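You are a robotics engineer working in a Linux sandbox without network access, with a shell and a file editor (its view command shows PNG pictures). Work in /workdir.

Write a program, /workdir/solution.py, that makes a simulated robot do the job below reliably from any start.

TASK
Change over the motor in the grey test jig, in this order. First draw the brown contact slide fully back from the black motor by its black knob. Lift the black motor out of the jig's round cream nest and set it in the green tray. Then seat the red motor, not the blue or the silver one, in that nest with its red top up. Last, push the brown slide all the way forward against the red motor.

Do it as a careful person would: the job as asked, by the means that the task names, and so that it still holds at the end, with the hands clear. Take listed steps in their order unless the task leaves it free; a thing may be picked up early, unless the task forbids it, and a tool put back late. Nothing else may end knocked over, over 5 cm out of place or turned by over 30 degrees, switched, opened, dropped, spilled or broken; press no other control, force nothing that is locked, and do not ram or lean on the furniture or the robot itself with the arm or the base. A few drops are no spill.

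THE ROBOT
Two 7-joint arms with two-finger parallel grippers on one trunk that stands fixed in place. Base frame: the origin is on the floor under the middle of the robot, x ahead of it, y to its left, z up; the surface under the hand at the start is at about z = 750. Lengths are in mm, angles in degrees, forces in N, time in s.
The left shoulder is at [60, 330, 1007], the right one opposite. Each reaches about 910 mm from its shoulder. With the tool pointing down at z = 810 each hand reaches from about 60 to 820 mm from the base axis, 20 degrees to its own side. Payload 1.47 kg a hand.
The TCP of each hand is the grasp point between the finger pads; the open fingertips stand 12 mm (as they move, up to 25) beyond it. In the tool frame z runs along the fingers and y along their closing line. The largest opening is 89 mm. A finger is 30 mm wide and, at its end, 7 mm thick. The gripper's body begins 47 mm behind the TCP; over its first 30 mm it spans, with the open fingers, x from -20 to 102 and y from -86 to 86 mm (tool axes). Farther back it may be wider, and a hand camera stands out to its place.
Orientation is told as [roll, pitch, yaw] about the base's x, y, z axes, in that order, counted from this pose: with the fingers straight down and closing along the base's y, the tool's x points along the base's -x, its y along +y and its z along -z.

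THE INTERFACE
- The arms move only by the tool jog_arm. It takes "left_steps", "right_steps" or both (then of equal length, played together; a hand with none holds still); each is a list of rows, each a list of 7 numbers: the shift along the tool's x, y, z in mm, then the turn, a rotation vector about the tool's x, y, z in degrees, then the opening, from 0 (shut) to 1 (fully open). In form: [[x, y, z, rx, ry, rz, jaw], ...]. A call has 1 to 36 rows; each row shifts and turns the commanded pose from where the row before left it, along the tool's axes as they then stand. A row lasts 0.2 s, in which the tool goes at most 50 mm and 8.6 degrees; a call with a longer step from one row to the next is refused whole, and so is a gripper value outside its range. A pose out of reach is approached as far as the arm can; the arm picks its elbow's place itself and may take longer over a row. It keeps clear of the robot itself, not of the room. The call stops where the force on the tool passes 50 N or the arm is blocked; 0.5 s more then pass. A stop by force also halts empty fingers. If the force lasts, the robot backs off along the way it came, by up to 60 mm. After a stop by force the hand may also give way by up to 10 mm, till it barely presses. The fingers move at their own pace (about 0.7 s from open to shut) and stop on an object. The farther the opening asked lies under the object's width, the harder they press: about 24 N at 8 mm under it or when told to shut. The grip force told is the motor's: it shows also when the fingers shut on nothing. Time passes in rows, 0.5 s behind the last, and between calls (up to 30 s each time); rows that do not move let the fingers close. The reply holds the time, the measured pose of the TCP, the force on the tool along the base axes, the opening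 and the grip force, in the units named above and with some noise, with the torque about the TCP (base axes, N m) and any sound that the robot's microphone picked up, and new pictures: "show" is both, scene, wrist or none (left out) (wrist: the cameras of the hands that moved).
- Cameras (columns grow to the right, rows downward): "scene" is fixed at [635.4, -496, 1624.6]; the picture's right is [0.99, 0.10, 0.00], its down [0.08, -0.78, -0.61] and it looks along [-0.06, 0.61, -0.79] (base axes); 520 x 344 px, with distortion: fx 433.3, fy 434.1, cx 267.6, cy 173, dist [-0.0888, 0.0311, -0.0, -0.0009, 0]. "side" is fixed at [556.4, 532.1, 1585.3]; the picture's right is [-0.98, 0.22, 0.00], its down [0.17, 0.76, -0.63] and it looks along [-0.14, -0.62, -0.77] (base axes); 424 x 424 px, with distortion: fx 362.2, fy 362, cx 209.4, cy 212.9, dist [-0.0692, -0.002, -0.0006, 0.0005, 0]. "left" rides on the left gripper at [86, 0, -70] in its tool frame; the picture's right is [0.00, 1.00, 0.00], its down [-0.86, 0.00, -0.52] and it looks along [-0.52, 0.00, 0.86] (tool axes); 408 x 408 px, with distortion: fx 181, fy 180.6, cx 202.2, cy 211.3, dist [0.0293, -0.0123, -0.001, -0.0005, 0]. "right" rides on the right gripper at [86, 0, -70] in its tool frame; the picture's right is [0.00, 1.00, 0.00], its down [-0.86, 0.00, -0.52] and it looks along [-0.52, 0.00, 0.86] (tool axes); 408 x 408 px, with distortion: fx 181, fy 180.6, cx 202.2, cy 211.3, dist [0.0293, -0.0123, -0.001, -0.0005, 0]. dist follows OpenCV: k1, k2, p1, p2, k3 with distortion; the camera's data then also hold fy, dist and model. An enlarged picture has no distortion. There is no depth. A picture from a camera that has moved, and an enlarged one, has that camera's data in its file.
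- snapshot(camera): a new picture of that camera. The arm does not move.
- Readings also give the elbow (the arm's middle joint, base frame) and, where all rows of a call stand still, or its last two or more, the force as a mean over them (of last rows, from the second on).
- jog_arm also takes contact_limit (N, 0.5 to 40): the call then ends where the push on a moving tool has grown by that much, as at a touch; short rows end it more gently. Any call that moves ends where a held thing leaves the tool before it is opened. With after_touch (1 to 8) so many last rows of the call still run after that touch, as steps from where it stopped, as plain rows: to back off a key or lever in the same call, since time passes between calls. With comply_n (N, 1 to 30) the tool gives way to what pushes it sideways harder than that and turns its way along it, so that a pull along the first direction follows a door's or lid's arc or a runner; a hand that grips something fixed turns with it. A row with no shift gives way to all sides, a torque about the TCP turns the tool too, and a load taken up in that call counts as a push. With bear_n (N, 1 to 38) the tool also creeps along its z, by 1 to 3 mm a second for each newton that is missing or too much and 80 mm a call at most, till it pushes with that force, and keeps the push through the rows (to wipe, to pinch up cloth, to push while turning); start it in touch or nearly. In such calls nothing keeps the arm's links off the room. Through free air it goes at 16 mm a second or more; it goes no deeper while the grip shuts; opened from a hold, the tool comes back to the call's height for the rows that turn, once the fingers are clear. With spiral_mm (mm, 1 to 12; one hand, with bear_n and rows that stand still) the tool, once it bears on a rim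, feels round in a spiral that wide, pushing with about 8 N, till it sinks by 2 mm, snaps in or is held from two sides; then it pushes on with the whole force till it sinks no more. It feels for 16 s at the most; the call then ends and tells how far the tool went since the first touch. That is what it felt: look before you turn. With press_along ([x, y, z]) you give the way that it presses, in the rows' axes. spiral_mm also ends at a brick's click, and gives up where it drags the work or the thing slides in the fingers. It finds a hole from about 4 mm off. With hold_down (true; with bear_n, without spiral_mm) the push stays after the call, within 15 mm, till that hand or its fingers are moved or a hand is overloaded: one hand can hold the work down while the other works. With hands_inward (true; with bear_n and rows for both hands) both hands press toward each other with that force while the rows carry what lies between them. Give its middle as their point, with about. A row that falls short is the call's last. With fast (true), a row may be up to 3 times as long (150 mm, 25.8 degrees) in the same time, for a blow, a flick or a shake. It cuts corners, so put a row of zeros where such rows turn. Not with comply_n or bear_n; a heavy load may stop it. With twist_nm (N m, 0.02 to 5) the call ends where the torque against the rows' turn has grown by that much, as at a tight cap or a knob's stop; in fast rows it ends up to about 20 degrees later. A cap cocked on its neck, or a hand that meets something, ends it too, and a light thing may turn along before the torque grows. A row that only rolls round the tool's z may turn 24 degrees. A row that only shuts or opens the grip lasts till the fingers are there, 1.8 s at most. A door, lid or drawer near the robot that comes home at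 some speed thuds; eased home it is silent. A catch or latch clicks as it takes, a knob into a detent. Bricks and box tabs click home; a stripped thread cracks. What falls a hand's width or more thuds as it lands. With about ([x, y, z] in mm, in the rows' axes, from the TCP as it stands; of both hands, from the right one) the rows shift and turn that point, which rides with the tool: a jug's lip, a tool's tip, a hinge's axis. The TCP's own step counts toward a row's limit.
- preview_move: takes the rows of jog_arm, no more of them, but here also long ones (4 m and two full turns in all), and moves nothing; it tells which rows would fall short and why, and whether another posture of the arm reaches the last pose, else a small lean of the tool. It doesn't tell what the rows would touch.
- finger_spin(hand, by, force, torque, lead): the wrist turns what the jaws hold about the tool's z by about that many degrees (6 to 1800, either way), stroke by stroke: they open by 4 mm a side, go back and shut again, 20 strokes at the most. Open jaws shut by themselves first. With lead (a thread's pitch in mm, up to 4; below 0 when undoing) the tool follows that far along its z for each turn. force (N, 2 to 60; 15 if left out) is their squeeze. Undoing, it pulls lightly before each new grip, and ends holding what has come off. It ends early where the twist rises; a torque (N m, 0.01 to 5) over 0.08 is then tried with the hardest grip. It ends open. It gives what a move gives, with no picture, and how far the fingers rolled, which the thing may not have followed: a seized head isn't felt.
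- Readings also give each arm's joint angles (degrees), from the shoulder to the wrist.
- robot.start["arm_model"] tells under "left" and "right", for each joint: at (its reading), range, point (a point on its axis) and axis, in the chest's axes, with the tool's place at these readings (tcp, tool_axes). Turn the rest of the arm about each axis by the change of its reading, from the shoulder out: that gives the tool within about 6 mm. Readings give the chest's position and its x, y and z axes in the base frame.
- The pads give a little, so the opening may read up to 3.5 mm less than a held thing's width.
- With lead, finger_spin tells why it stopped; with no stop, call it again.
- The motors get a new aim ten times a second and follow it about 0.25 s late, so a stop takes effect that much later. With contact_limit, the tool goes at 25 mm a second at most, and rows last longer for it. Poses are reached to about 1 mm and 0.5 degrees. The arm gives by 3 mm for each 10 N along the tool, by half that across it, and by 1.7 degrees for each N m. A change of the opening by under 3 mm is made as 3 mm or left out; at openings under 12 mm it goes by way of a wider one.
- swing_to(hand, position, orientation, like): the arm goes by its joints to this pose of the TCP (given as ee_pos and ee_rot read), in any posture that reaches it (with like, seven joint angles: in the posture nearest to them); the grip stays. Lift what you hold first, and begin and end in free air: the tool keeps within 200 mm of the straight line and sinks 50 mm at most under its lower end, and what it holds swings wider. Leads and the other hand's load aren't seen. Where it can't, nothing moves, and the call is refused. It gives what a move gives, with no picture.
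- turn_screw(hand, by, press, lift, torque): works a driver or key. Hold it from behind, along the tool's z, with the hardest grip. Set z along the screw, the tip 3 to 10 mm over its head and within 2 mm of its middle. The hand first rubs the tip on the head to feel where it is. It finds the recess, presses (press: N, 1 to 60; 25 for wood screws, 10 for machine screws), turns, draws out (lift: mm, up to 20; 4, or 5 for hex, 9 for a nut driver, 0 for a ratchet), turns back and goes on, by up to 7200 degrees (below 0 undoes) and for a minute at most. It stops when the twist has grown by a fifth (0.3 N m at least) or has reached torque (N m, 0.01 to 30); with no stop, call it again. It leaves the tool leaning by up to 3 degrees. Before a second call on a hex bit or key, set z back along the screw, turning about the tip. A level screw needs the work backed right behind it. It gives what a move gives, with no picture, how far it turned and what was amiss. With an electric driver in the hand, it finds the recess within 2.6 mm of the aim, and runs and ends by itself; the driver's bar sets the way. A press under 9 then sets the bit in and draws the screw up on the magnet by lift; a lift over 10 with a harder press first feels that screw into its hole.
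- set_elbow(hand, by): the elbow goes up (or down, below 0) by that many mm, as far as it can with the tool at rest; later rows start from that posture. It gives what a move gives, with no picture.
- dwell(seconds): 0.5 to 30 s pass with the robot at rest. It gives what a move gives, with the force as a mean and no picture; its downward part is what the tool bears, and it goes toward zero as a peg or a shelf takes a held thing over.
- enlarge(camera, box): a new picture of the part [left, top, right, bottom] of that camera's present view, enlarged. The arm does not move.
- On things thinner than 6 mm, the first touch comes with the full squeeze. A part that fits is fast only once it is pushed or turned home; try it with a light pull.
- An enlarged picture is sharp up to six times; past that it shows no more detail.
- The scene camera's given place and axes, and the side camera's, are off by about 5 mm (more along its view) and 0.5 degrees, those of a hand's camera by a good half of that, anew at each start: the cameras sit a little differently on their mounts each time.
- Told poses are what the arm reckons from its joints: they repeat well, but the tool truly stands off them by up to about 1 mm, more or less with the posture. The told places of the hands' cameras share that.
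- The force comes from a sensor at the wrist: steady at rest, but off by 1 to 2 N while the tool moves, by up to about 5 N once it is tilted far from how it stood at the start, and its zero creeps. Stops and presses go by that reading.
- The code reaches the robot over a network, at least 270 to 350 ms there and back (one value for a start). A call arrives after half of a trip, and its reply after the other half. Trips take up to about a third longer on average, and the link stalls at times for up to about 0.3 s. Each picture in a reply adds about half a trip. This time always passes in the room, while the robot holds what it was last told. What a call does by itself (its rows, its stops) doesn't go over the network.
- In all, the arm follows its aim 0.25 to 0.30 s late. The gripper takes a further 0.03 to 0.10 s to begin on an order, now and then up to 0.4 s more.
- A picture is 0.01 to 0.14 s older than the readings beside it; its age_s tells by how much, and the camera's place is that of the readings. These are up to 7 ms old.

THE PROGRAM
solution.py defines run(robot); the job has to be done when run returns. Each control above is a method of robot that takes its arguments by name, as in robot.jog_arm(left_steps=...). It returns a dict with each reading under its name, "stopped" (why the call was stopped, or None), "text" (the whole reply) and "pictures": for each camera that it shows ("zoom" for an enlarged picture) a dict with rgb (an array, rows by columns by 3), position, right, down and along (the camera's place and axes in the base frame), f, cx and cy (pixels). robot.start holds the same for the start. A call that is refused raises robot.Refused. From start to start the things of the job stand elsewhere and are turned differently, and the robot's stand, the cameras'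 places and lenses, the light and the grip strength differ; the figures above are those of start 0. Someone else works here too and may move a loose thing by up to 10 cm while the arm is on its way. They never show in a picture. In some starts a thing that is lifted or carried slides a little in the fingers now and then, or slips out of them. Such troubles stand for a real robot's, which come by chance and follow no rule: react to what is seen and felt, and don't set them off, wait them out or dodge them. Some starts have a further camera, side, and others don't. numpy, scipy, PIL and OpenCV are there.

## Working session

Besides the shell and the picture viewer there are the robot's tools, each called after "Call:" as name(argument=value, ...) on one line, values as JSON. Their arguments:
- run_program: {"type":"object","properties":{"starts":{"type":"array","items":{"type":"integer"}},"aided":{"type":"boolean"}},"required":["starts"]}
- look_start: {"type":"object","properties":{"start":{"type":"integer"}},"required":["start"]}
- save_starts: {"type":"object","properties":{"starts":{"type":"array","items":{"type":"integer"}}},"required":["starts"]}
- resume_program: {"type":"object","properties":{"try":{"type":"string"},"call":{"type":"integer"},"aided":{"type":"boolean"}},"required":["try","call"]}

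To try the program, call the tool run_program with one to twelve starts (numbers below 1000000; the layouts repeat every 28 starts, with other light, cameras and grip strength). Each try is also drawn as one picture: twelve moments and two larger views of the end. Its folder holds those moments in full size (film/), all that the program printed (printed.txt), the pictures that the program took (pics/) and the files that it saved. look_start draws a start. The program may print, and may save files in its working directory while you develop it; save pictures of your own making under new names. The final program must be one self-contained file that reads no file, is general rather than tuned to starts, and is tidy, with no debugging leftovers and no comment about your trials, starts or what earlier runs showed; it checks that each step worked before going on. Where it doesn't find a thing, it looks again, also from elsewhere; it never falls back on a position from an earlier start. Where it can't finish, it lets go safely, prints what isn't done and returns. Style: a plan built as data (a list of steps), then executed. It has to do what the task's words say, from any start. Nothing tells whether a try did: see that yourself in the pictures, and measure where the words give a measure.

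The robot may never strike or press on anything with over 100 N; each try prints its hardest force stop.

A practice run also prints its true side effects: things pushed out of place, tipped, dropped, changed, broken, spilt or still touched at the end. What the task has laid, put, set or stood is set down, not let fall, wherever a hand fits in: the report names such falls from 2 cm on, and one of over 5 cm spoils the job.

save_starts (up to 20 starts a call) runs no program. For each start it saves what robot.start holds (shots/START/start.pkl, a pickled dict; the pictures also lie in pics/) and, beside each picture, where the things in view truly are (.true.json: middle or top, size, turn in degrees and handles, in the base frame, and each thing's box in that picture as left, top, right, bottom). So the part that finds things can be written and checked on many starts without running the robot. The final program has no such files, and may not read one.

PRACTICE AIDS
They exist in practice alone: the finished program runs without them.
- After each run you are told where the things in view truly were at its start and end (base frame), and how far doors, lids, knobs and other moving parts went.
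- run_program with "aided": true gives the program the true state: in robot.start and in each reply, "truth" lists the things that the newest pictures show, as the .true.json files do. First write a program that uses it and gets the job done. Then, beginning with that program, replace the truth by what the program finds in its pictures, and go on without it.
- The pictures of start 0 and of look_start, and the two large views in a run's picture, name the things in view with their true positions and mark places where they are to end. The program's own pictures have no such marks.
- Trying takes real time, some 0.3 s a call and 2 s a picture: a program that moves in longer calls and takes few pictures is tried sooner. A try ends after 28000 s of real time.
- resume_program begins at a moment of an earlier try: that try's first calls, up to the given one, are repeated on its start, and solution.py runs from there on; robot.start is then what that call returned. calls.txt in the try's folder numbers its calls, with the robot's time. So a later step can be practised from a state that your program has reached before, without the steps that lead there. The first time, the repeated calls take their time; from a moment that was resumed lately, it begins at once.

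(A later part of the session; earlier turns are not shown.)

View /workdir/dev/m.png

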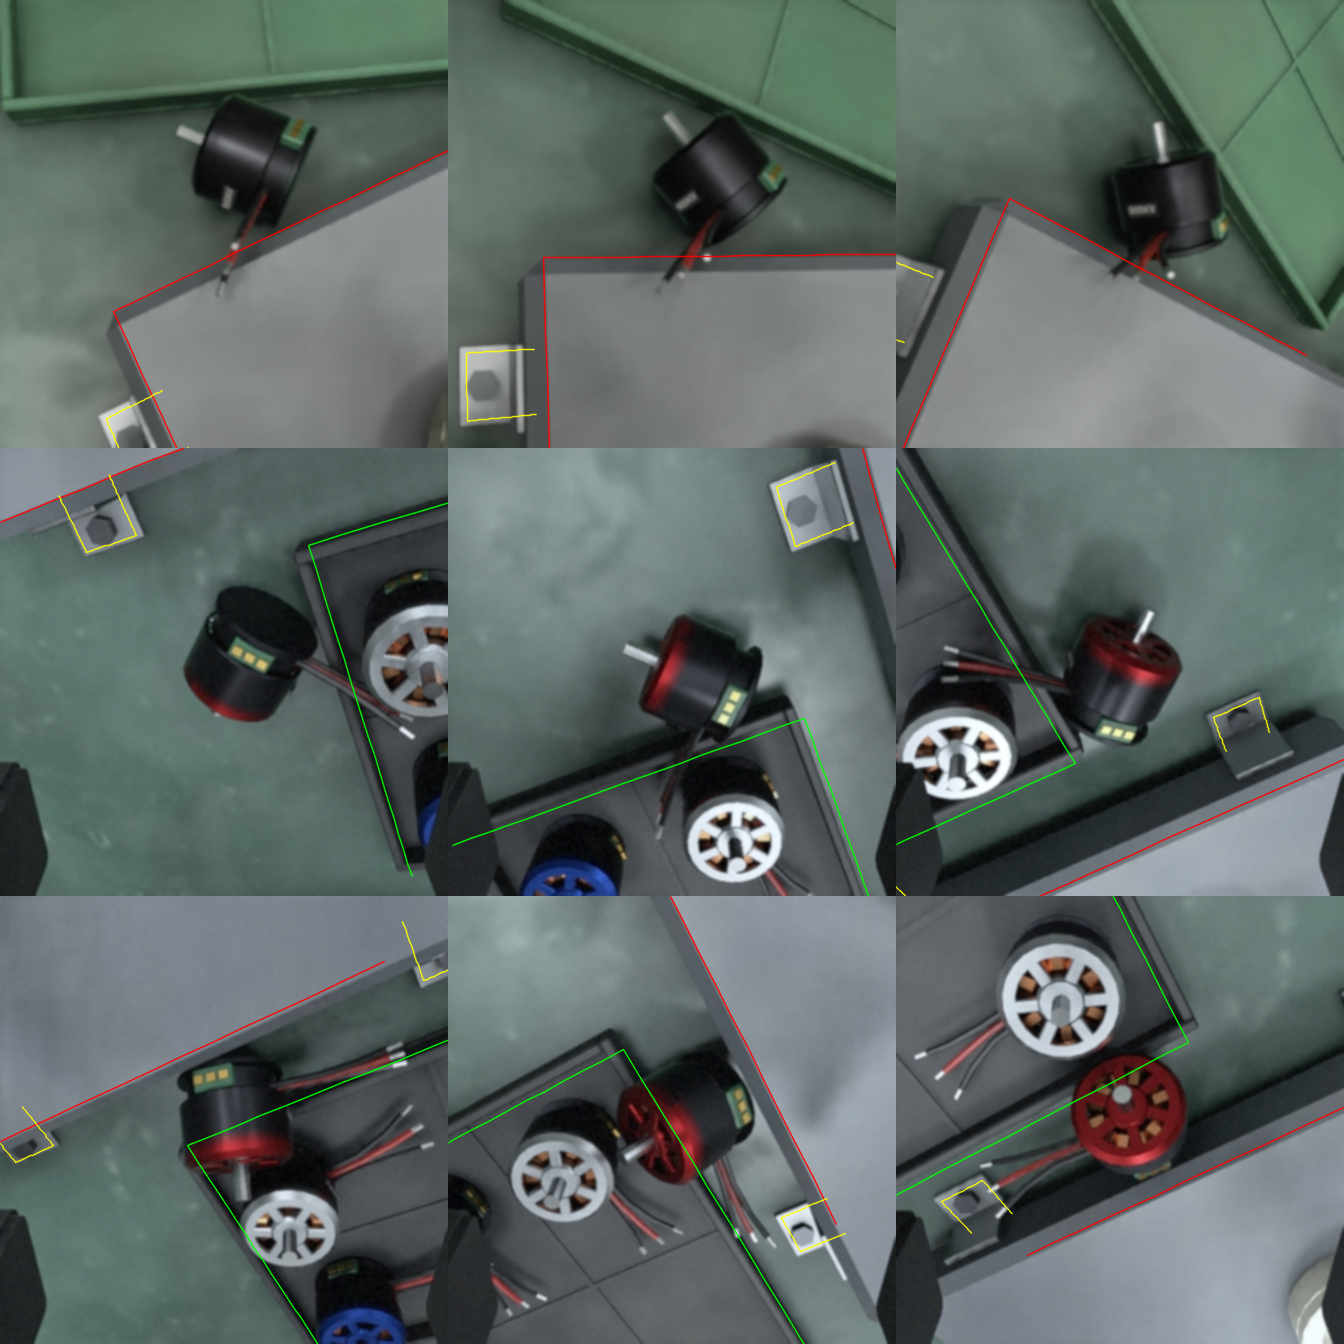

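```bash
cd /workdir && wc -l src/*.py && cat src/a_geom.py src/b_view.py
```

```text
  253 src/a_geom.py
  221 src/b_view.py
  228 src/c_find.py
  238 src/d_move.py
  325 src/e_job.py
 1265 total
"""Change over the motor in the test jig.

The right hand works the contact slide by its knob. The left hand looks and
carries the motors; it leans forward for the black one, so that it reaches the
green tray and stays under the shelf. Things are found by colour and measured by
fitting their outlines to the left hand camera's pictures.
Lengths are in mm, angles in degrees, forces in N.
"""
from dataclasses import dataclass
from functools import lru_cache
from itertools import groupby, islice, product
from typing import Callable

import cv2
import numpy as np
from scipy import ndimage
from scipy.spatial.transform import Rotation

UP = np.array([0.0, 0.0, 1.0])
BENCH_Z = 750.0

# The left arm.
SHOULDER = np.array([60.0, 330.0, 1007.0])
ARM_LENGTH = 640.0
WRIST_LENGTH = 247.0
WRIST_OFFSET = 76.0
FULL_GAP = 88.9

# Motor: heights count from its foot, along its axis.
MOTOR_R = 17.3
STATOR_TOP = 9.0
CAP_FOOT = 26.0
CAP_EDGE = 28.5
MOTOR_TOP = 30.0
SHAFT_TOP = 40.0
LEAD_HEIGHT = 6.5
LEAD_REACH = 55.0
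SPARE_COLOURS = ("red", "blue", "silver")

# Jig: the origin is the middle of the nest's floor, y is the slide's way forward.
BENCH_LEVEL = -47.0
DECK_LEVEL = -12.0
RING_TOP = 5.0
RING_R = 28.0
NEST_R = 20.0
SLIDE_TRAVEL = 36.0
KNOB_Y = -52.0
KNOB_R = 8.7
KNOB_TOP = 53.2
BLOCK_TOP = 21.0
BLOCK_Y = -49.5
DECK = (-152.0, 84.0, -222.0, 82.0, DECK_LEVEL)      # x from, x to, y from, y to, top
RAIL = (-15.0, 15.0, -128.0, -29.0, 3.0)
DISPLAY = (18.0, 84.0, -222.0, -130.0, 88.0)
DIAL = (-105.0, -160.0, 36.0, 18.0)                  # x, y, radius, top
CABLE = np.array([[90, -142, -36], [165, -130, -25], [181, -114, 18], [194, -54, 205],
                  [203, -26, 365]], float)
CABLE_R = 25.0                                       # with a margin
SPARE_SPOT = np.array([-88.0, 10.0, DECK_LEVEL])     # free deck, to take a new grip on

# The bench about the jig: goods are stacked to both sides, and a shelf with spare leads hangs over the back.
LOW_STOCK = [(-900.0, 900.0, -900.0, -330.0, 60.0), (-900.0, 900.0, 285.0, 900.0, 60.0)]
KEEP_OUT = np.array([[[195, -900, 385], [900, 900, 900]], [[215, 285, -50], [900, 900, 260]],
                     [[185, -900, 100], [260, -210, 400]]], float)  # shelf, tall stack, leads: two corners each

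# Green tray: half sizes, and heights over the bench.
TRAY_HALF = np.array([97.0, 92.0])
TRAY_WALL = 4.0
TRAY_FLOOR = 4.0
TRAY_RIM = 14.0

# Where to look: from places in the base frame, then at places in the jig's frame.
SURVEY_PLACES = [(540.0, 0.0, 980.0), (480.0, -110.0, 1000.0), (520.0, 160.0, 1000.0), (400.0, 30.0, 1000.0)]
JIG_VIEWS = [((15, -20, 95), 0.0, 0.0), ((0, -5, 100), 70.0, 20.0), ((-20, 0, 100), 140.0, 40.0)]  # yaw, lean
TRAY_SEARCH = [(x, y, BENCH_LEVEL) for x, y in ((250, 60), (280, -10), (250, 170), (120, 190))]
MOTOR_SEARCH = [(x, y, DECK_LEVEL) for x, y in ((-90, 170), (0, 0), (200, 60), (80, 190), (-220, 60), (-80, -130))]
VIEW_SHARES = {1: [0.5], 2: [0.3, 0.7], 3: [0.0, 0.5, 1.0]}  # where pictures are taken in a roll of the hand

# Handling.
TRAVEL_MARGIN = 25.0
VIEW_MARGIN = 15.0
CARRY_MARGIN = 10.0
APPROACH = 50.0
FINGER_ROOM = 7.5
SQUEEZE = 20.0
SLIDE_FORCES = (12.0, 25.0, 40.0)
GRIPS_IN_A_ROW = 3
NEST_PROBES = [(0, 0), (3, 0), (-3, 0), (0, 3), (0, -3), (6, 0), (-6, 0), (0, 0)]  # along and across the pads

# Grips across a motor's can: the fingers' angle to its axis, the TCP's height and set-back, and a cost.
SIDE_GRIPS = [(0, 35.0, 0.0, 0), (40, 37.0, 7.0, 50), (20, 36.5, 4.0, 60), (55, 31.5, 17.0, 200),
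              (35, 34.0, 14.7, 200), (55, 36.0, 17.5, 300), (35, 38.0, 15.2, 300), (90, 26.0, 14.0, 120),
              (70, 31.0, 18.0, 160), (110, 21.0, 18.0, 160), (125, 17.5, 18.5, 200), (145, 15.0, 16.2, 220)]
END_GRIP_COST = 260.0
STAND_ON_DECK_COST = 600.0
LAY_ON_DECK_COST = 1200.0
ON_LEADS_COST = 2000.0


class Failed(Exception):
    """A step could not be done."""


# ---------------------------------------------------------------- geometry

def unit(v):
    return np.asarray(v, float) / np.linalg.norm(v)


def heading(angle):
    """The level direction at this angle from the base's x."""
    return np.array([np.cos(np.radians(angle)), np.sin(np.radians(angle)), 0.0])


def azimuth(v):
    return float(np.degrees(np.arctan2(v[1], v[0])))


def turned(rotvec):
    return Rotation.from_rotvec(rotvec, degrees=True).as_matrix()


def angle_between(a, b):
    return float(np.degrees(np.arccos(np.clip(unit(a) @ unit(b), -1.0, 1.0))))


def turn_between(axes, other):
    return np.degrees(np.arccos(np.clip(((axes * other).sum((-2, -1)) - 1.0) / 2, -1.0, 1.0)))


@dataclass(frozen=True)
class Frame:
    """A place p with axes R (columns)."""
    p: np.ndarray
    R: np.ndarray

    def world(self, points):
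        return np.asarray(points, float) @ self.R.T + self.p

    def local(self, points):
        return (np.asarray(points, float) - self.p) @ self.R

    def then(self, other):
        return Frame(self.world(other.p), self.R @ other.R)

    def inverse(self):
        return Frame(-self.p @ self.R, self.R.T)

    def shifted(self, by):
        return Frame(self.p + by, self.R)

    def turned_about(self, point, rotvec):
        turn = turned(rotvec)
        return Frame(point + turn @ (self.p - point), turn @ self.R)


def level_frame(place, yaw):
    return Frame(np.asarray(place, float), turned(yaw * UP))


def alike(pose, other):
    return np.linalg.norm(pose.p - other.p) < 12.0 and turn_between(pose.R, other.R) < 20.0


def lathe(*profile, n=48):
    """Points of a round body about z, from (radius, height) pairs."""
    a = np.linspace(0.0, 2.0 * np.pi, n, endpoint=False)
    return np.vstack([np.c_[r * np.cos(a), r * np.sin(a), np.full(n, z)] for r, z in profile])


def corners(low, high):
    return np.array([[x, y, z] for x in (low[0], high[0]) for y in (low[1], high[1])
                     for z in (low[2], high[2])], float)


def loft(*sections):
    """Corner points of rectangles (x0, x1, y0, y1, z), four in turn for each."""
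    return np.array([[[x0, y0, z], [x1, y0, z], [x1, y1, z], [x0, y1, z]]
                     for x0, x1, y0, y1, z in sections], float)


def fingertip(gap):
    """How far the fingertips stand beyond the TCP; the fingers swing on 55 mm links."""
    return float(np.sqrt(55.0 ** 2 - (gap / 2 - 9.0) ** 2) - 30.0)


def hand_parts(gap):
    """The convex parts of a hand in its tool frame: fingers, links and body first."""
    g, t = gap / 2, fingertip(gap)
    finger = loft((-15, 15, g, g + 7, t), (-15, 15, g, g + 11, t - 22), (-15, 15, g, g + 17, t - 46))
    link = loft((-15, 15, g + 4, g + 24, t - 44), (-17, 17, g + 6, g + 40, t - 66),
                (-17, 17, 15, 55, -95))
    body = loft((-22, 22, -42, 42, -47), (-35, 35, -55, 55, -75))
    camera = loft((70, 102, -16, 16, -60), (60, 116, -16, 16, -98), (30, 50, -16, 16, -140))
    wrist = loft((-35, 35, -55, 55, -75), (-42, 42, -46, 46, -150), (-50, 50, -50, 50, -300))
    plug = loft((-68, -35, -24, 24, -100), (-68, -35, -24, 24, -150))
    mirror = np.array([1.0, -1.0, 1.0])
    return [finger, finger * mirror, link, link * mirror, body, camera, wrist, plug]


@lru_cache(maxsize=None)
def hand_points(gap):
    """Points all over a hand's skin, closest on the fingers."""
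    points = []
    for i, part in enumerate(hand_parts(gap)):
        for near, far in zip(part, part[1:]):
            rings = np.linspace(near, far, 2 + int(abs(far[0, 2] - near[0, 2]) / (5 if i < 2 else 14)))
            points.append(np.linspace(rings, np.roll(rings, 1, axis=1), 7).reshape(-1, 3))
    return np.vstack(points)


def tool_axes(yaw, lean=(0.0, 0.0, 0.0)):
    """Fingers down and turned by yaw, then leant by a level rotation vector."""
    return turned(lean) @ turned(yaw * UP) @ np.diag([-1.0, 1.0, -1.0])


def lean_toward(direction, angle):
    """The lean that points the fingers toward a level direction."""
    return angle * np.cross(heading(direction), UP)


def yaw_and_lean(axes):
    """The inverse of tool_axes; the yaw is counted the way the wrist can turn."""
    pivot = np.cross(-UP, axes[:, 2])
    lean = pivot / max(np.linalg.norm(pivot), 1e-9) * angle_between(-UP, axes[:, 2])
    return (azimuth(-turned(-lean) @ axes[:, 0]) + 45.0) % 360.0 - 45.0, lean


def between(start, goal, step, turn):
    """Tool poses from after start up to goal, at most step and turn apart."""
    (yaw0, lean0), (yaw1, lean1) = yaw_and_lean(start.R), yaw_and_lean(goal.R)
    sweep = 1.1 * np.hypot(yaw1 - yaw0, np.linalg.norm(lean1 - lean0))
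    count = int(max(np.linalg.norm(goal.p - start.p) / step, sweep / turn)) + 1
    return [Frame(start.p + t * (goal.p - start.p),
                  tool_axes(yaw0 + t * (yaw1 - yaw0), lean0 + t * (lean1 - lean0)))
            for t in np.arange(1, count + 1) / count]


MOTOR_BODY = lathe((MOTOR_R - 0.3, 0.0), (MOTOR_R, STATOR_TOP), (MOTOR_R, CAP_EDGE), (MOTOR_R - 1.7, MOTOR_TOP))
MOTOR_CAP = lathe((MOTOR_R, CAP_FOOT), (MOTOR_R, CAP_EDGE), (MOTOR_R - 1.7, MOTOR_TOP))
MOTOR_SHAFT = lathe((3.0, MOTOR_TOP), (3.0, SHAFT_TOP), n=8)
MOTOR_LEADS = np.array([[x, side * y, z] for x, y in ((MOTOR_R, 4.0), (LEAD_REACH, 11.0))
                        for side in (-1, 1) for z in (LEAD_HEIGHT - 3.0, LEAD_HEIGHT + 2.0)])
MOTOR_MIDDLE = np.array([0.0, 0.0, MOTOR_TOP / 2])
MOTOR_POINTS = np.vstack([lathe((MOTOR_R, 0.0), (8.0, 0.0), (MOTOR_R, MOTOR_TOP), n=16), MOTOR_SHAFT,
                          *np.linspace(MOTOR_LEADS[:4], MOTOR_LEADS[4:], 6)])
BLOCK = corners((-16.0, BLOCK_Y - 17.5, 3.0), (16.0, BLOCK_Y + 17.5, BLOCK_TOP))
RING = lathe((RING_R, DECK_LEVEL), (RING_R, RING_TOP))
KNOB = lathe((KNOB_R, BLOCK_TOP), (KNOB_R, KNOB_TOP), n=24) + [0.0, KNOB_Y, 0.0]
PINS = corners((-6.0, -32.0, 5.0), (6.0, -MOTOR_R, 11.0))

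LEFT_REST = Frame(np.array([400.0, 240.0, 1000.0]), tool_axes(160.0))
RIGHT_REST = Frame(np.array([330.0, -380.0, 1050.0]), tool_axes(0.0))

# ---------------------------------------------------------------- pictures

class Camera:
    """The left hand's camera: its place on the tool and its mounting error."""

    def __init__(self, picture, tool):
        self.on_tool = tool.inverse().then(self.told(picture))
        self.error = np.zeros(6)

    @staticmethod
    def told(picture):
        axes = np.array([picture["right"], picture["down"], picture["along"]], float).T
        return Frame(np.array(picture["position"], float), axes)

    def mount(self):
        return Frame(self.error[:3], turned(self.error[3:]))


def ramp(value, low, high):
    return np.clip((value - low) / (high - low), 0.0, 1.0)


# How much a pixel looks like each thing, from about 0 to about 1.
LOOKS = {
    "black": lambda r, g, b: np.exp(-np.maximum(g, b) / 70.0),
    "grey": lambda r, g, b: np.exp(-r / 110.0),
    "red": lambda r, g, b: ramp((r - g - 2.0 * np.maximum(g - b, 0.0)) / (r + 25.0), 0.05, 0.55),
    "blue": lambda r, g, b: ramp((b - np.maximum(r, g)) / (b + 25.0), 0.05, 0.45),
    "silver": lambda r, g, b: ramp(np.minimum(r, b), 50.0, 170.0),
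    "brown": lambda r, g, b: ramp((r - b) / (r + 25.0), 0.0, 0.55),
    "cream": lambda r, g, b: 0.7 * np.log(r + g + 20.0) + 4.0 * (np.minimum(r, g) - b) / (g + 25.0),
    "green": lambda r, g, b: ramp((g - 0.35 * r - 0.65 * b) / (g + 8.0), 0.1, 0.4),
}


class View:
    """One picture of the hand's camera."""

    def __init__(self, picture, camera, gap):
        self.camera, self.told = camera, Camera.told(picture)
        self.rgb = cv2.GaussianBlur(np.asarray(picture["rgb"], np.float32), (0, 0), 0.8)
        self.f = np.array([picture["f"], picture.get("fy", picture["f"])])
        self.centre = np.array([picture["cx"], picture["cy"]])
        self.dist = np.asarray(picture.get("dist", np.zeros(5)), float)
        self.looks = {}
        tool = self.told.then(camera.on_tool.inverse())
        self.free = 1 - self.cover([tool.world(part.reshape(-1, 3)) for part in hand_parts(gap)[:5]],
                                   0.035 * self.f[0])

    @property
    def eye(self):
        return self.told.then(self.camera.mount())

    def project(self, points):
        q = self.eye.local(points)
        depth = np.maximum(q[..., 2], 1.0)
        x, y = q[..., 0] / depth, q[..., 1] / depth
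        k1, k2, p1, p2, k3 = self.dist
        r2 = np.minimum(x * x + y * y, 3.0)
        k = 1.0 + r2 * (k1 + r2 * (k2 + r2 * k3))
        return np.stack([x * k + 2 * p1 * x * y + p2 * (r2 + 2 * x * x),
                         y * k + 2 * p2 * x * y + p1 * (r2 + 2 * y * y)], -1) * self.f + self.centre

    def scale(self, point):
        """Pixels to the millimetre at a point."""
        return self.f[0] / max(self.eye.local(point)[2], 1.0)

    def look(self, name):
        if name not in self.looks:
            self.looks[name] = LOOKS[name](*np.moveaxis(self.rgb, -1, 0)).astype(np.float32)
        return self.looks[name]

    def cover(self, shapes, margin):
        """1 where these convex shapes are, with a margin in pixels."""
        mask = np.zeros(self.rgb.shape[:2], np.uint8)
        for shape in shapes:
            hull = cv2.convexHull(np.clip(self.project(shape), -9000, 9000).round().astype(np.int32))
            cv2.fillConvexPoly(mask, hull, 1)
            cv2.polylines(mask, [hull], True, 1, 2 * int(margin) + 1)
        return mask

    def sample(self, name, points):
        """A look's value at points in the room, and whether each of them is in sight."""
        pixels = self.project(points)
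        return read(self.look(name), pixels), read(self.free, pixels, 0) > 0


def read(image, pixels, order=1):
    return ndimage.map_coordinates(image, [pixels[..., 1], pixels[..., 0]], order=order)


def plan_grid(centre, half, step):
    """A level square of points about a centre."""
    ticks = np.arange(-half, half + step / 2, step)
    x, y = np.meshgrid(ticks, ticks, indexing="ij")
    return np.stack([x, y, np.zeros_like(x)], -1) + centre


# ---------------------------------------------------------------- outline fitting

@dataclass
class Part:
    """A convex shape in the room. With no look it only hides the parts listed before it.

    Its outline counts only above a height, and, if it is facing some way, only from that side.
    """
    points: np.ndarray
    look: str = None
    above: float = -np.inf
    facing: np.ndarray = None

    def shows_in(self, view):
        return self.facing is None or angle_between(self.facing, view.eye.p - self.points.mean(0)) < 92.0


@dataclass
class Edges:
    """Picture edges found along a part's outline; mix makes outline points of the part's points."""
    view: View
    part: int
    mix: np.ndarray
    normals: np.ndarray
    pixels: np.ndarray
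    scale: float
    searched: int

    def misses(self, parts):
        at = self.view.project(self.mix @ parts[self.part].points)
        return ((at - self.pixels) * self.normals).sum(1) / self.scale


def outline(view, points, count):
    """Evenly spaced points on a convex shape's outline, as mixes of its own, and the outward normals there."""
    pixels = view.project(points)
    hull = cv2.convexHull(pixels.astype(np.float32), returnPoints=False).ravel()
    after = np.roll(hull, -1)
    sides = pixels[after] - pixels[hull]
    lengths = np.linalg.norm(sides, axis=1) + 1e-9
    ends = np.cumsum(lengths)
    along = (np.arange(count) + 0.5) / count * ends[-1]
    side = np.searchsorted(ends, along)
    share = (ends[side] - along) / lengths[side]
    mix = np.zeros((count, len(pixels)))
    mix[np.arange(count), hull[side]] = share
    mix[np.arange(count), after[side]] += 1.0 - share
    normals = sides[side][:, ::-1] * [1.0, -1.0] / lengths[side, None]
    return mix, normals * np.sign(((mix @ pixels - pixels.mean(0)) * normals).sum(1))[:, None]


class EdgeMap:
    """A view's edges of one look, for trying an outline at many places at once."""

    def __init__(self, view, look, origin, places):
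        scale = view.scale(origin)
        rise = np.gradient(cv2.GaussianBlur(view.look(look), (0, 0), scale), 1.0 / scale)
        fall = -(rise[1] + 1j * rise[0]) * view.free
        self.view, self.size = view, np.array(fall.shape[::-1])
        self.fall = np.pad(fall / (np.abs(fall) + 0.03), [(n, n) for n in fall.shape]).astype(np.complex64).ravel()
        self.shifts = self.index(np.clip(view.project(places) - view.project(origin), -self.size, self.size))

    def index(self, pixels):
        return pixels.round().astype(int) @ [1, 3 * self.size[0]]

    def support(self, points):
        """How well the edges bear out a shape's outline, with the origin moved to each place."""
        mix, normals = outline(self.view, points, 32)
        at = self.index(np.clip(self.view.project(mix @ points), 0, self.size - 1) + self.size)
        along = self.fall[self.shifts[:, None] + at] * (normals @ [1.0, -1j]).astype(np.complex64)
        return np.maximum(along.real - np.abs(along.imag), 0.0).mean(1)


def find_edges(view, parts, index, reach, count=64):
    """Search across a part's outline, reach mm either way, for where its look ends."""
    part = parts[index]
    mix, normals = outline(view, part.points, count)
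    points = mix @ part.points
    at, scale = view.project(points), view.scale(part.points.mean(0))
    free = view.free & ~view.cover([p.points for p in parts[index + 1:] if p.shows_in(view)], 1.0 + scale)
    seen = (read(free, at, 0) > 0) & (points[:, 2] > part.above) & part.shows_in(view)
    span = np.clip(reach * scale, 2.0, 60.0)
    offsets = np.linspace(-span, span, 2 * int(4 * span) + 1)
    probes = at[:, None] + offsets[:, None] * normals[:, None]
    inner, outer = probes - 1.2 * normals[:, None], probes + 1.2 * normals[:, None]
    fall = read(view.look(part.look), inner) - read(view.look(part.look), outer)
    fall *= read(view.free, inner, 0) * read(view.free, outer, 0)
    best = (fall * (1.0 - 0.5 * (offsets / span) ** 2)).argmax(1)
    found = seen & (fall[np.arange(count), best] > 0.06)
    return Edges(view, index, mix[found], normals[found], probes[np.arange(count), best][found],
                 scale, int(seen.sum()))


def fit_outlines(views, model, spread, reaches):
    """Adjust the numbers of model(numbers), from zero, till its parts' outlines lie on edges.

    spread tells how far each number may be expected to move. Returns the numbers
    and the share of the outlines that the pictures bear out.
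    """
    spread = np.asarray(spread, float)
    numbers = np.zeros(len(spread))

    def misses(trial):
        shapes = model(trial)
        return np.concatenate([e.misses(shapes) for e in edges])

    for reach in reaches:
        parts = model(numbers)
        edges = [find_edges(view, parts, i, reach) for view in views
                 for i, part in enumerate(parts) if part.look]
        miss = misses(numbers)
        slopes = np.stack([misses(numbers + nudge) - miss for nudge in np.diag(spread) / 100], 1) * 100
        slack, change = reach / 4, np.zeros(len(spread))
        for width in (3.0, 2.0, 1.0, 1.0):
            weight = 0.25 / (slack ** 2 + ((miss + slopes @ change) / width) ** 2)
            change = -np.linalg.solve(slopes.T * weight @ slopes + np.eye(len(spread)),
                                      slopes.T @ (weight * miss) + numbers / spread)
        numbers = numbers + change * spread
    parts = model(numbers)
    hits = sum((np.abs(e.misses(parts)) < max(0.8, 1.5 / e.scale)).sum() for e in edges)
    return numbers, hits / max(sum(e.searched for e in edges), 16 * len(views))
```

```bash
cd /workdir && cat src/c_find.py
```

```text
# ---------------------------------------------------------------- finding things

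def ring_mean(values, seen, step, outer, inner=0.0):
    """About each cell of a plan, the mean over a disc or ring, and the share of it in sight."""
    radius = np.linalg.norm(plan_grid(0.0, step * np.ceil(outer / step), step), axis=-1)
    kernel = ((radius <= outer) & (radius >= inner)).astype(np.float32)
    total, share = (cv2.filter2D(layer.astype(np.float32), -1, kernel / kernel.sum(),
                                 borderType=cv2.BORDER_CONSTANT) for layer in (values * seen, seen))
    return total / np.maximum(share, 1e-3), share


def blob_scores(views, look, grid, step):
    """How much a motor-sized thing of this look stands out at each cell of a plan, in all views."""
    scores, weights = [], []
    for view in views:
        values, seen = view.sample(look, grid)
        inside, share = ring_mean(values, seen, step, 15.0)
        scores.append(inside - ring_mean(values, seen, step, 33.0, 24.0)[0])
        weights.append(share > 0.8)
    scores, weights = np.array(scores), np.array(weights)
    mean = (scores * weights).sum(0) / np.maximum(weights.sum(0), 1)
    least = np.where(weights, scores, mean).min(0)
    return (mean + least) / 2 * np.minimum(weights.sum(0) / min(len(views), 2), 1.0)


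def peaks(scores, grid, least, apart=30.0):
    """The (score, place) of the best cells, best first."""
    scores = scores.copy()
    while scores.max() > least:
        cell = np.unravel_index(scores.argmax(), scores.shape)
        yield float(scores[cell]), grid[cell]
        scores[np.linalg.norm((grid - grid[cell])[..., :2], axis=-1) < apart] = -np.inf


def spot_jig(view):
    """Rough places of the jig: a brown block with a cream ring beside it."""
    nest_z = BENCH_Z - BENCH_LEVEL
    grid = plan_grid(view.eye.p * [1, 1, 0] + [100.0, 0.0, nest_z + BLOCK_TOP], 330.0, 2.0)
    values, seen = view.sample("brown", grid)
    values = np.maximum(values - view.sample("red", grid)[0], 0.0)
    for _, block in islice(peaks(ring_mean(values * seen, np.ones_like(seen), 2.0, 20.0)[0], grid, 0.2), 2):
        near = plan_grid(block + (RING_TOP - BLOCK_TOP) * UP, 100.0, 1.0)
        cream, visible = view.sample("cream", near)
        cream = np.clip(cream - np.median(cream[visible]), 0.0, 0.4) * (view.sample("brown", near)[0] < 0.5)
        score = ring_mean(cream, visible, 1.0, RING_R, NEST_R)[0] - ring_mean(cream, visible, 1.0, 38.0, 31.0)[0]
        score *= np.abs(np.linalg.norm((near - block)[..., :2], axis=-1) + BLOCK_Y) < 12.0
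        for _, ring in islice(peaks(score, near, 0.04), 1):
            yield level_frame(ring - RING_TOP * UP, azimuth(ring - block) - 90.0)


def motor_parts(motor, colour, above=-np.inf):
    """A motor's parts; with no colour it only hides other things."""
    parts = [Part(motor.world(MOTOR_BODY), colour and "black", above)]
    if colour == "red":
        parts.append(Part(motor.world(MOTOR_CAP), "red", facing=motor.R[:, 2]))
    return parts


def jig_parts(jig, drawn):
    """The ring, and the slide drawn back by so much."""
    slide = jig.shifted(-drawn * jig.R[:, 1])
    return [Part(jig.world(RING), "cream", jig.p[2]), Part(slide.world(PINS)),
            Part(slide.world(BLOCK), "brown"), Part(slide.world(KNOB), "grey")]


def seat_of(jig):
    """A motor's place in the nest, with its contact pads toward the slide."""
    return jig.then(level_frame(np.zeros(3), 180.0))


def fit_jig(views, rough):
    """Measure the jig and, from views at different turns of the hand, the camera's mounting error."""
    def placed(x):
        return level_frame(rough.p + x[6:9], azimuth(rough.R[:, 0]) + x[9])

    def model(x):
        views[0].camera.error = x[:6]
        motor = seat_of(placed(x)).shifted([x[11], x[12], 0.0])
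        return [*jig_parts(placed(x), x[10]), *motor_parts(motor, "black", motor.p[2] + STATOR_TOP),
                Part(motor.world(MOTOR_LEADS))]

    numbers, quality = fit_outlines(views, model, [3, 3, 5, 0.3, 0.3, 0.3, 10, 10, 0.7, 10, 1, 0.5, 0.5],
                                    (14, 12, 9, 7, 5, 3, 2, 1.5, 1.5))
    return placed(numbers), quality


def fit_slide(views, jig):
    """How far the slide is drawn back, and how well that fits."""
    def fit(guess):
        numbers, quality = fit_outlines(
            views, lambda x: [*jig_parts(jig.shifted([x[1], x[2], 0.0]), guess + x[0]),
                              *motor_parts(seat_of(jig), None)], [10, 0.5, 0.5], (9, 6, 3, 1.5))
        return guess + numbers[0], quality

    return max(map(fit, np.linspace(0.0, SLIDE_TRAVEL, 4)), key=lambda result: result[1])


def fit_motor(views, guess, colour, spread, reaches):
    """Shift a motor (three numbers) and tip it (two) onto its outline."""
    def placed(x):
        return guess.turned_about(guess.world(MOTOR_MIDDLE), guess.R[:, :2] @ x[3:]).shifted(x[:3])

    upright = guess.R[2, 2] > 0.97
    above = guess.p[2] + STATOR_TOP if upright else -np.inf
    numbers, quality = fit_outlines(views, lambda x: motor_parts(placed(x), colour, above), spread, reaches)
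    return placed(numbers), quality


def find_leads(views, motor):
    """The motor turned so that its x runs along the red lead, and how plain that lead is."""
    angles = np.arange(0.0, 360.0, 1.5)
    spokes = np.array([heading(a) for a in angles])[:, None] * np.linspace(23.0, 48.0, 10)[:, None]
    points = motor.world(spokes + LEAD_HEIGHT * UP)
    red, count = 0.0, 4.0
    for view in views:
        pixels, scale = view.project(points), view.scale(motor.p)
        seen = read(view.free & ~view.cover([motor.world(MOTOR_BODY)], 2.0 * scale), pixels, 0)
        wide = ndimage.maximum_filter(view.look("red"), int(1.5 * scale) + 1)
        red, count = red + (read(wide, pixels) * seen).sum(1), count + seen.sum(1)
    score = ndimage.gaussian_filter1d(red / count, 1.5, mode="wrap")
    return motor.then(level_frame(np.zeros(3), angles[score.argmax()])), float(score.max())


def cap_colour(views, motor):
    """Which of the four motors this is, by the colour of its edge at either end."""
    shares = [(0.3, "black")]
    for look, end in product(SPARE_COLOURS, (1.0, -1.0)):
        rim = lathe((MOTOR_R - 1.0, end * (MOTOR_TOP / 2 - 1.5))) + MOTOR_MIDDLE
        points, normals = motor.world(rim), (rim * [1, 1, 0] / MOTOR_R + end * UP) @ motor.R.T
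        values = []
        for view in views:
            value, seen = view.sample(look, points)
            toward = view.eye.p - points
            values += list(value[seen & ((normals * toward).sum(1) > 0.5 * np.linalg.norm(toward, axis=1))])
        if len(values) > 12:
            shares.append((np.median(values), look))
    return max(shares)[1]


def motor_at(middle, axis):
    turn = Rotation.align_vectors([axis], [UP])[0].as_matrix()
    return Frame(middle - turn @ MOTOR_MIDDLE, turn)


def spot_spare_motors(views, room, centre):
    """The colours and middles of the spare motors that stand in view beside the jig."""
    grid = plan_grid(np.r_[centre[:2], BENCH_Z + TRAY_FLOOR + MOTOR_TOP], 220.0, 2.5)
    beside_jig = room.beside(grid)[0][:, 0].reshape(grid.shape[:2]) > MOTOR_R
    for colour in SPARE_COLOURS:
        for _, top in islice(peaks(blob_scores(views, colour, grid, 2.5) * beside_jig, grid, 0.2), 6):
            motor, lead = find_leads(views, level_frame(top - MOTOR_TOP * UP, 0.0))
            if lead > 0.2:
                yield colour, motor.world(MOTOR_MIDDLE)
                break


def spot_motors(views, room, centre, colour):
    """Middles of what looks like the motor of this colour, likeliest first."""
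    grid = plan_grid(centre, 220.0, 2.5)
    level = room.level(grid)
    grid[..., 2] = level + 20.0
    scores = blob_scores(views, "black", grid, 2.5)
    if colour == "red":
        scores = 0.5 * scores + 2.0 * blob_scores(views, "red", grid + 8.0 * UP, 2.5)
    scores *= (level < room.jig.p[2] + RING_TOP + 1.0) / (1.0 + np.linalg.norm(grid - centre, axis=-1) / 400.0)
    return (place for _, place in peaks(scores, grid, 0.1, apart=40.0))


def likely_poses(views, room, middle, colour):
    """For each way that a motor's axis may point, its likeliest pose near this place; the best first."""
    ground = plan_grid(middle, 45.0, 2.5).reshape(-1, 3)
    ground = ground[np.linalg.norm(ground - middle, axis=1) < 45.0]
    ground[:, 2] = room.level(ground)
    places = np.vstack([ground + rise * UP for rise in np.arange(12.0, 33.0, 4.0)])
    maps = {look: [EdgeMap(view, look, middle, places) for view in views] for look in {"black", colour}}
    found = []
    for tilt in np.radians(np.arange(0.0, 140.0, 15.0)):
        for toward in np.linspace(0.0, 360.0, 1 + int(23 * np.sin(tilt)), endpoint=False):
            motor = motor_at(middle, np.sin(tilt) * heading(toward) + np.cos(tilt) * UP)
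            support = sum(edges.support(part.points) for part in motor_parts(motor, colour)
                          for edges in maps[part.look])
            found.append((support.max(), motor.shifted(places[support.argmax()] - middle)))
    return [motor for _, motor in sorted(found, key=lambda pair: -pair[0])]


def measure_motor(views, room, middle, colour):
    """The pose of the motor near this place, standing or fallen, or None."""
    motor, quality = fit_motor(views, motor_at(middle, UP), colour, [8, 8, 5, 6, 6], (10, 7, 4, 2, 1.5, 1.5))
    motor, lead = find_leads(views, motor)
    if quality > 0.8 and lead > 0.35 and cap_colour(views, motor) == colour:
        return motor
    best, best_score = None, 0.5
    for guess in likely_poses(views, room, middle, colour)[:20]:
        motor, quality = fit_motor(views, guess, colour, [4, 4, 4, 12, 12], (4, 3, 2, 1.5, 1.5))
        motor, lead = find_leads(views, motor)
        score = quality + 0.4 * lead
        if score > best_score and lead > 0.1 and cap_colour(views, motor) == colour:
            best, best_score = motor, score
    return best


def measure_tray(view):
    """The green tray's place on the bench, or None."""
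    step = 4.0
    grid = plan_grid(view.eye.p * [1, 1, 0] + (BENCH_Z + TRAY_RIM) * UP, 440.0, step)
    green, seen = view.sample("green", grid)
    threshold = (np.median(green[seen]) + ring_mean(green * seen, np.ones_like(seen), step, 30.0)[0].max()) / 2
    votes = (np.sign(green - threshold) * seen).astype(np.float32)
    cells = plan_grid(0.0, 160.0, step)
    best_score, rough = 0.0, None
    for yaw in range(0, 180, 5):
        beyond = (np.abs(level_frame(np.zeros(3), yaw).local(cells)[..., :2]) - TRAY_HALF).max(-1)
        pattern = np.where(beyond < 0.0, 1.0, np.where(beyond < 16.0, -1.0, 0.0)).astype(np.float32)
        scores = cv2.filter2D(votes, -1, pattern / np.abs(pattern).sum(), borderType=cv2.BORDER_CONSTANT)
        for best_score, place in islice(peaks(scores, grid, max(best_score, 0.25)), 1):
            rough = level_frame(place - TRAY_RIM * UP, yaw)
    if rough is None:
        return None
    box = corners((*-TRAY_HALF, 0.0), (*TRAY_HALF, TRAY_RIM))

    def placed(x):
        return rough.then(level_frame([x[0], x[1], 0.0], x[2]))

    numbers, quality = fit_outlines([view], lambda x: [Part(placed(x).world(box), "green")],
                                    [6, 6, 4], (10, 6, 4))
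    return placed(numbers) if quality > 0.4 else None
```

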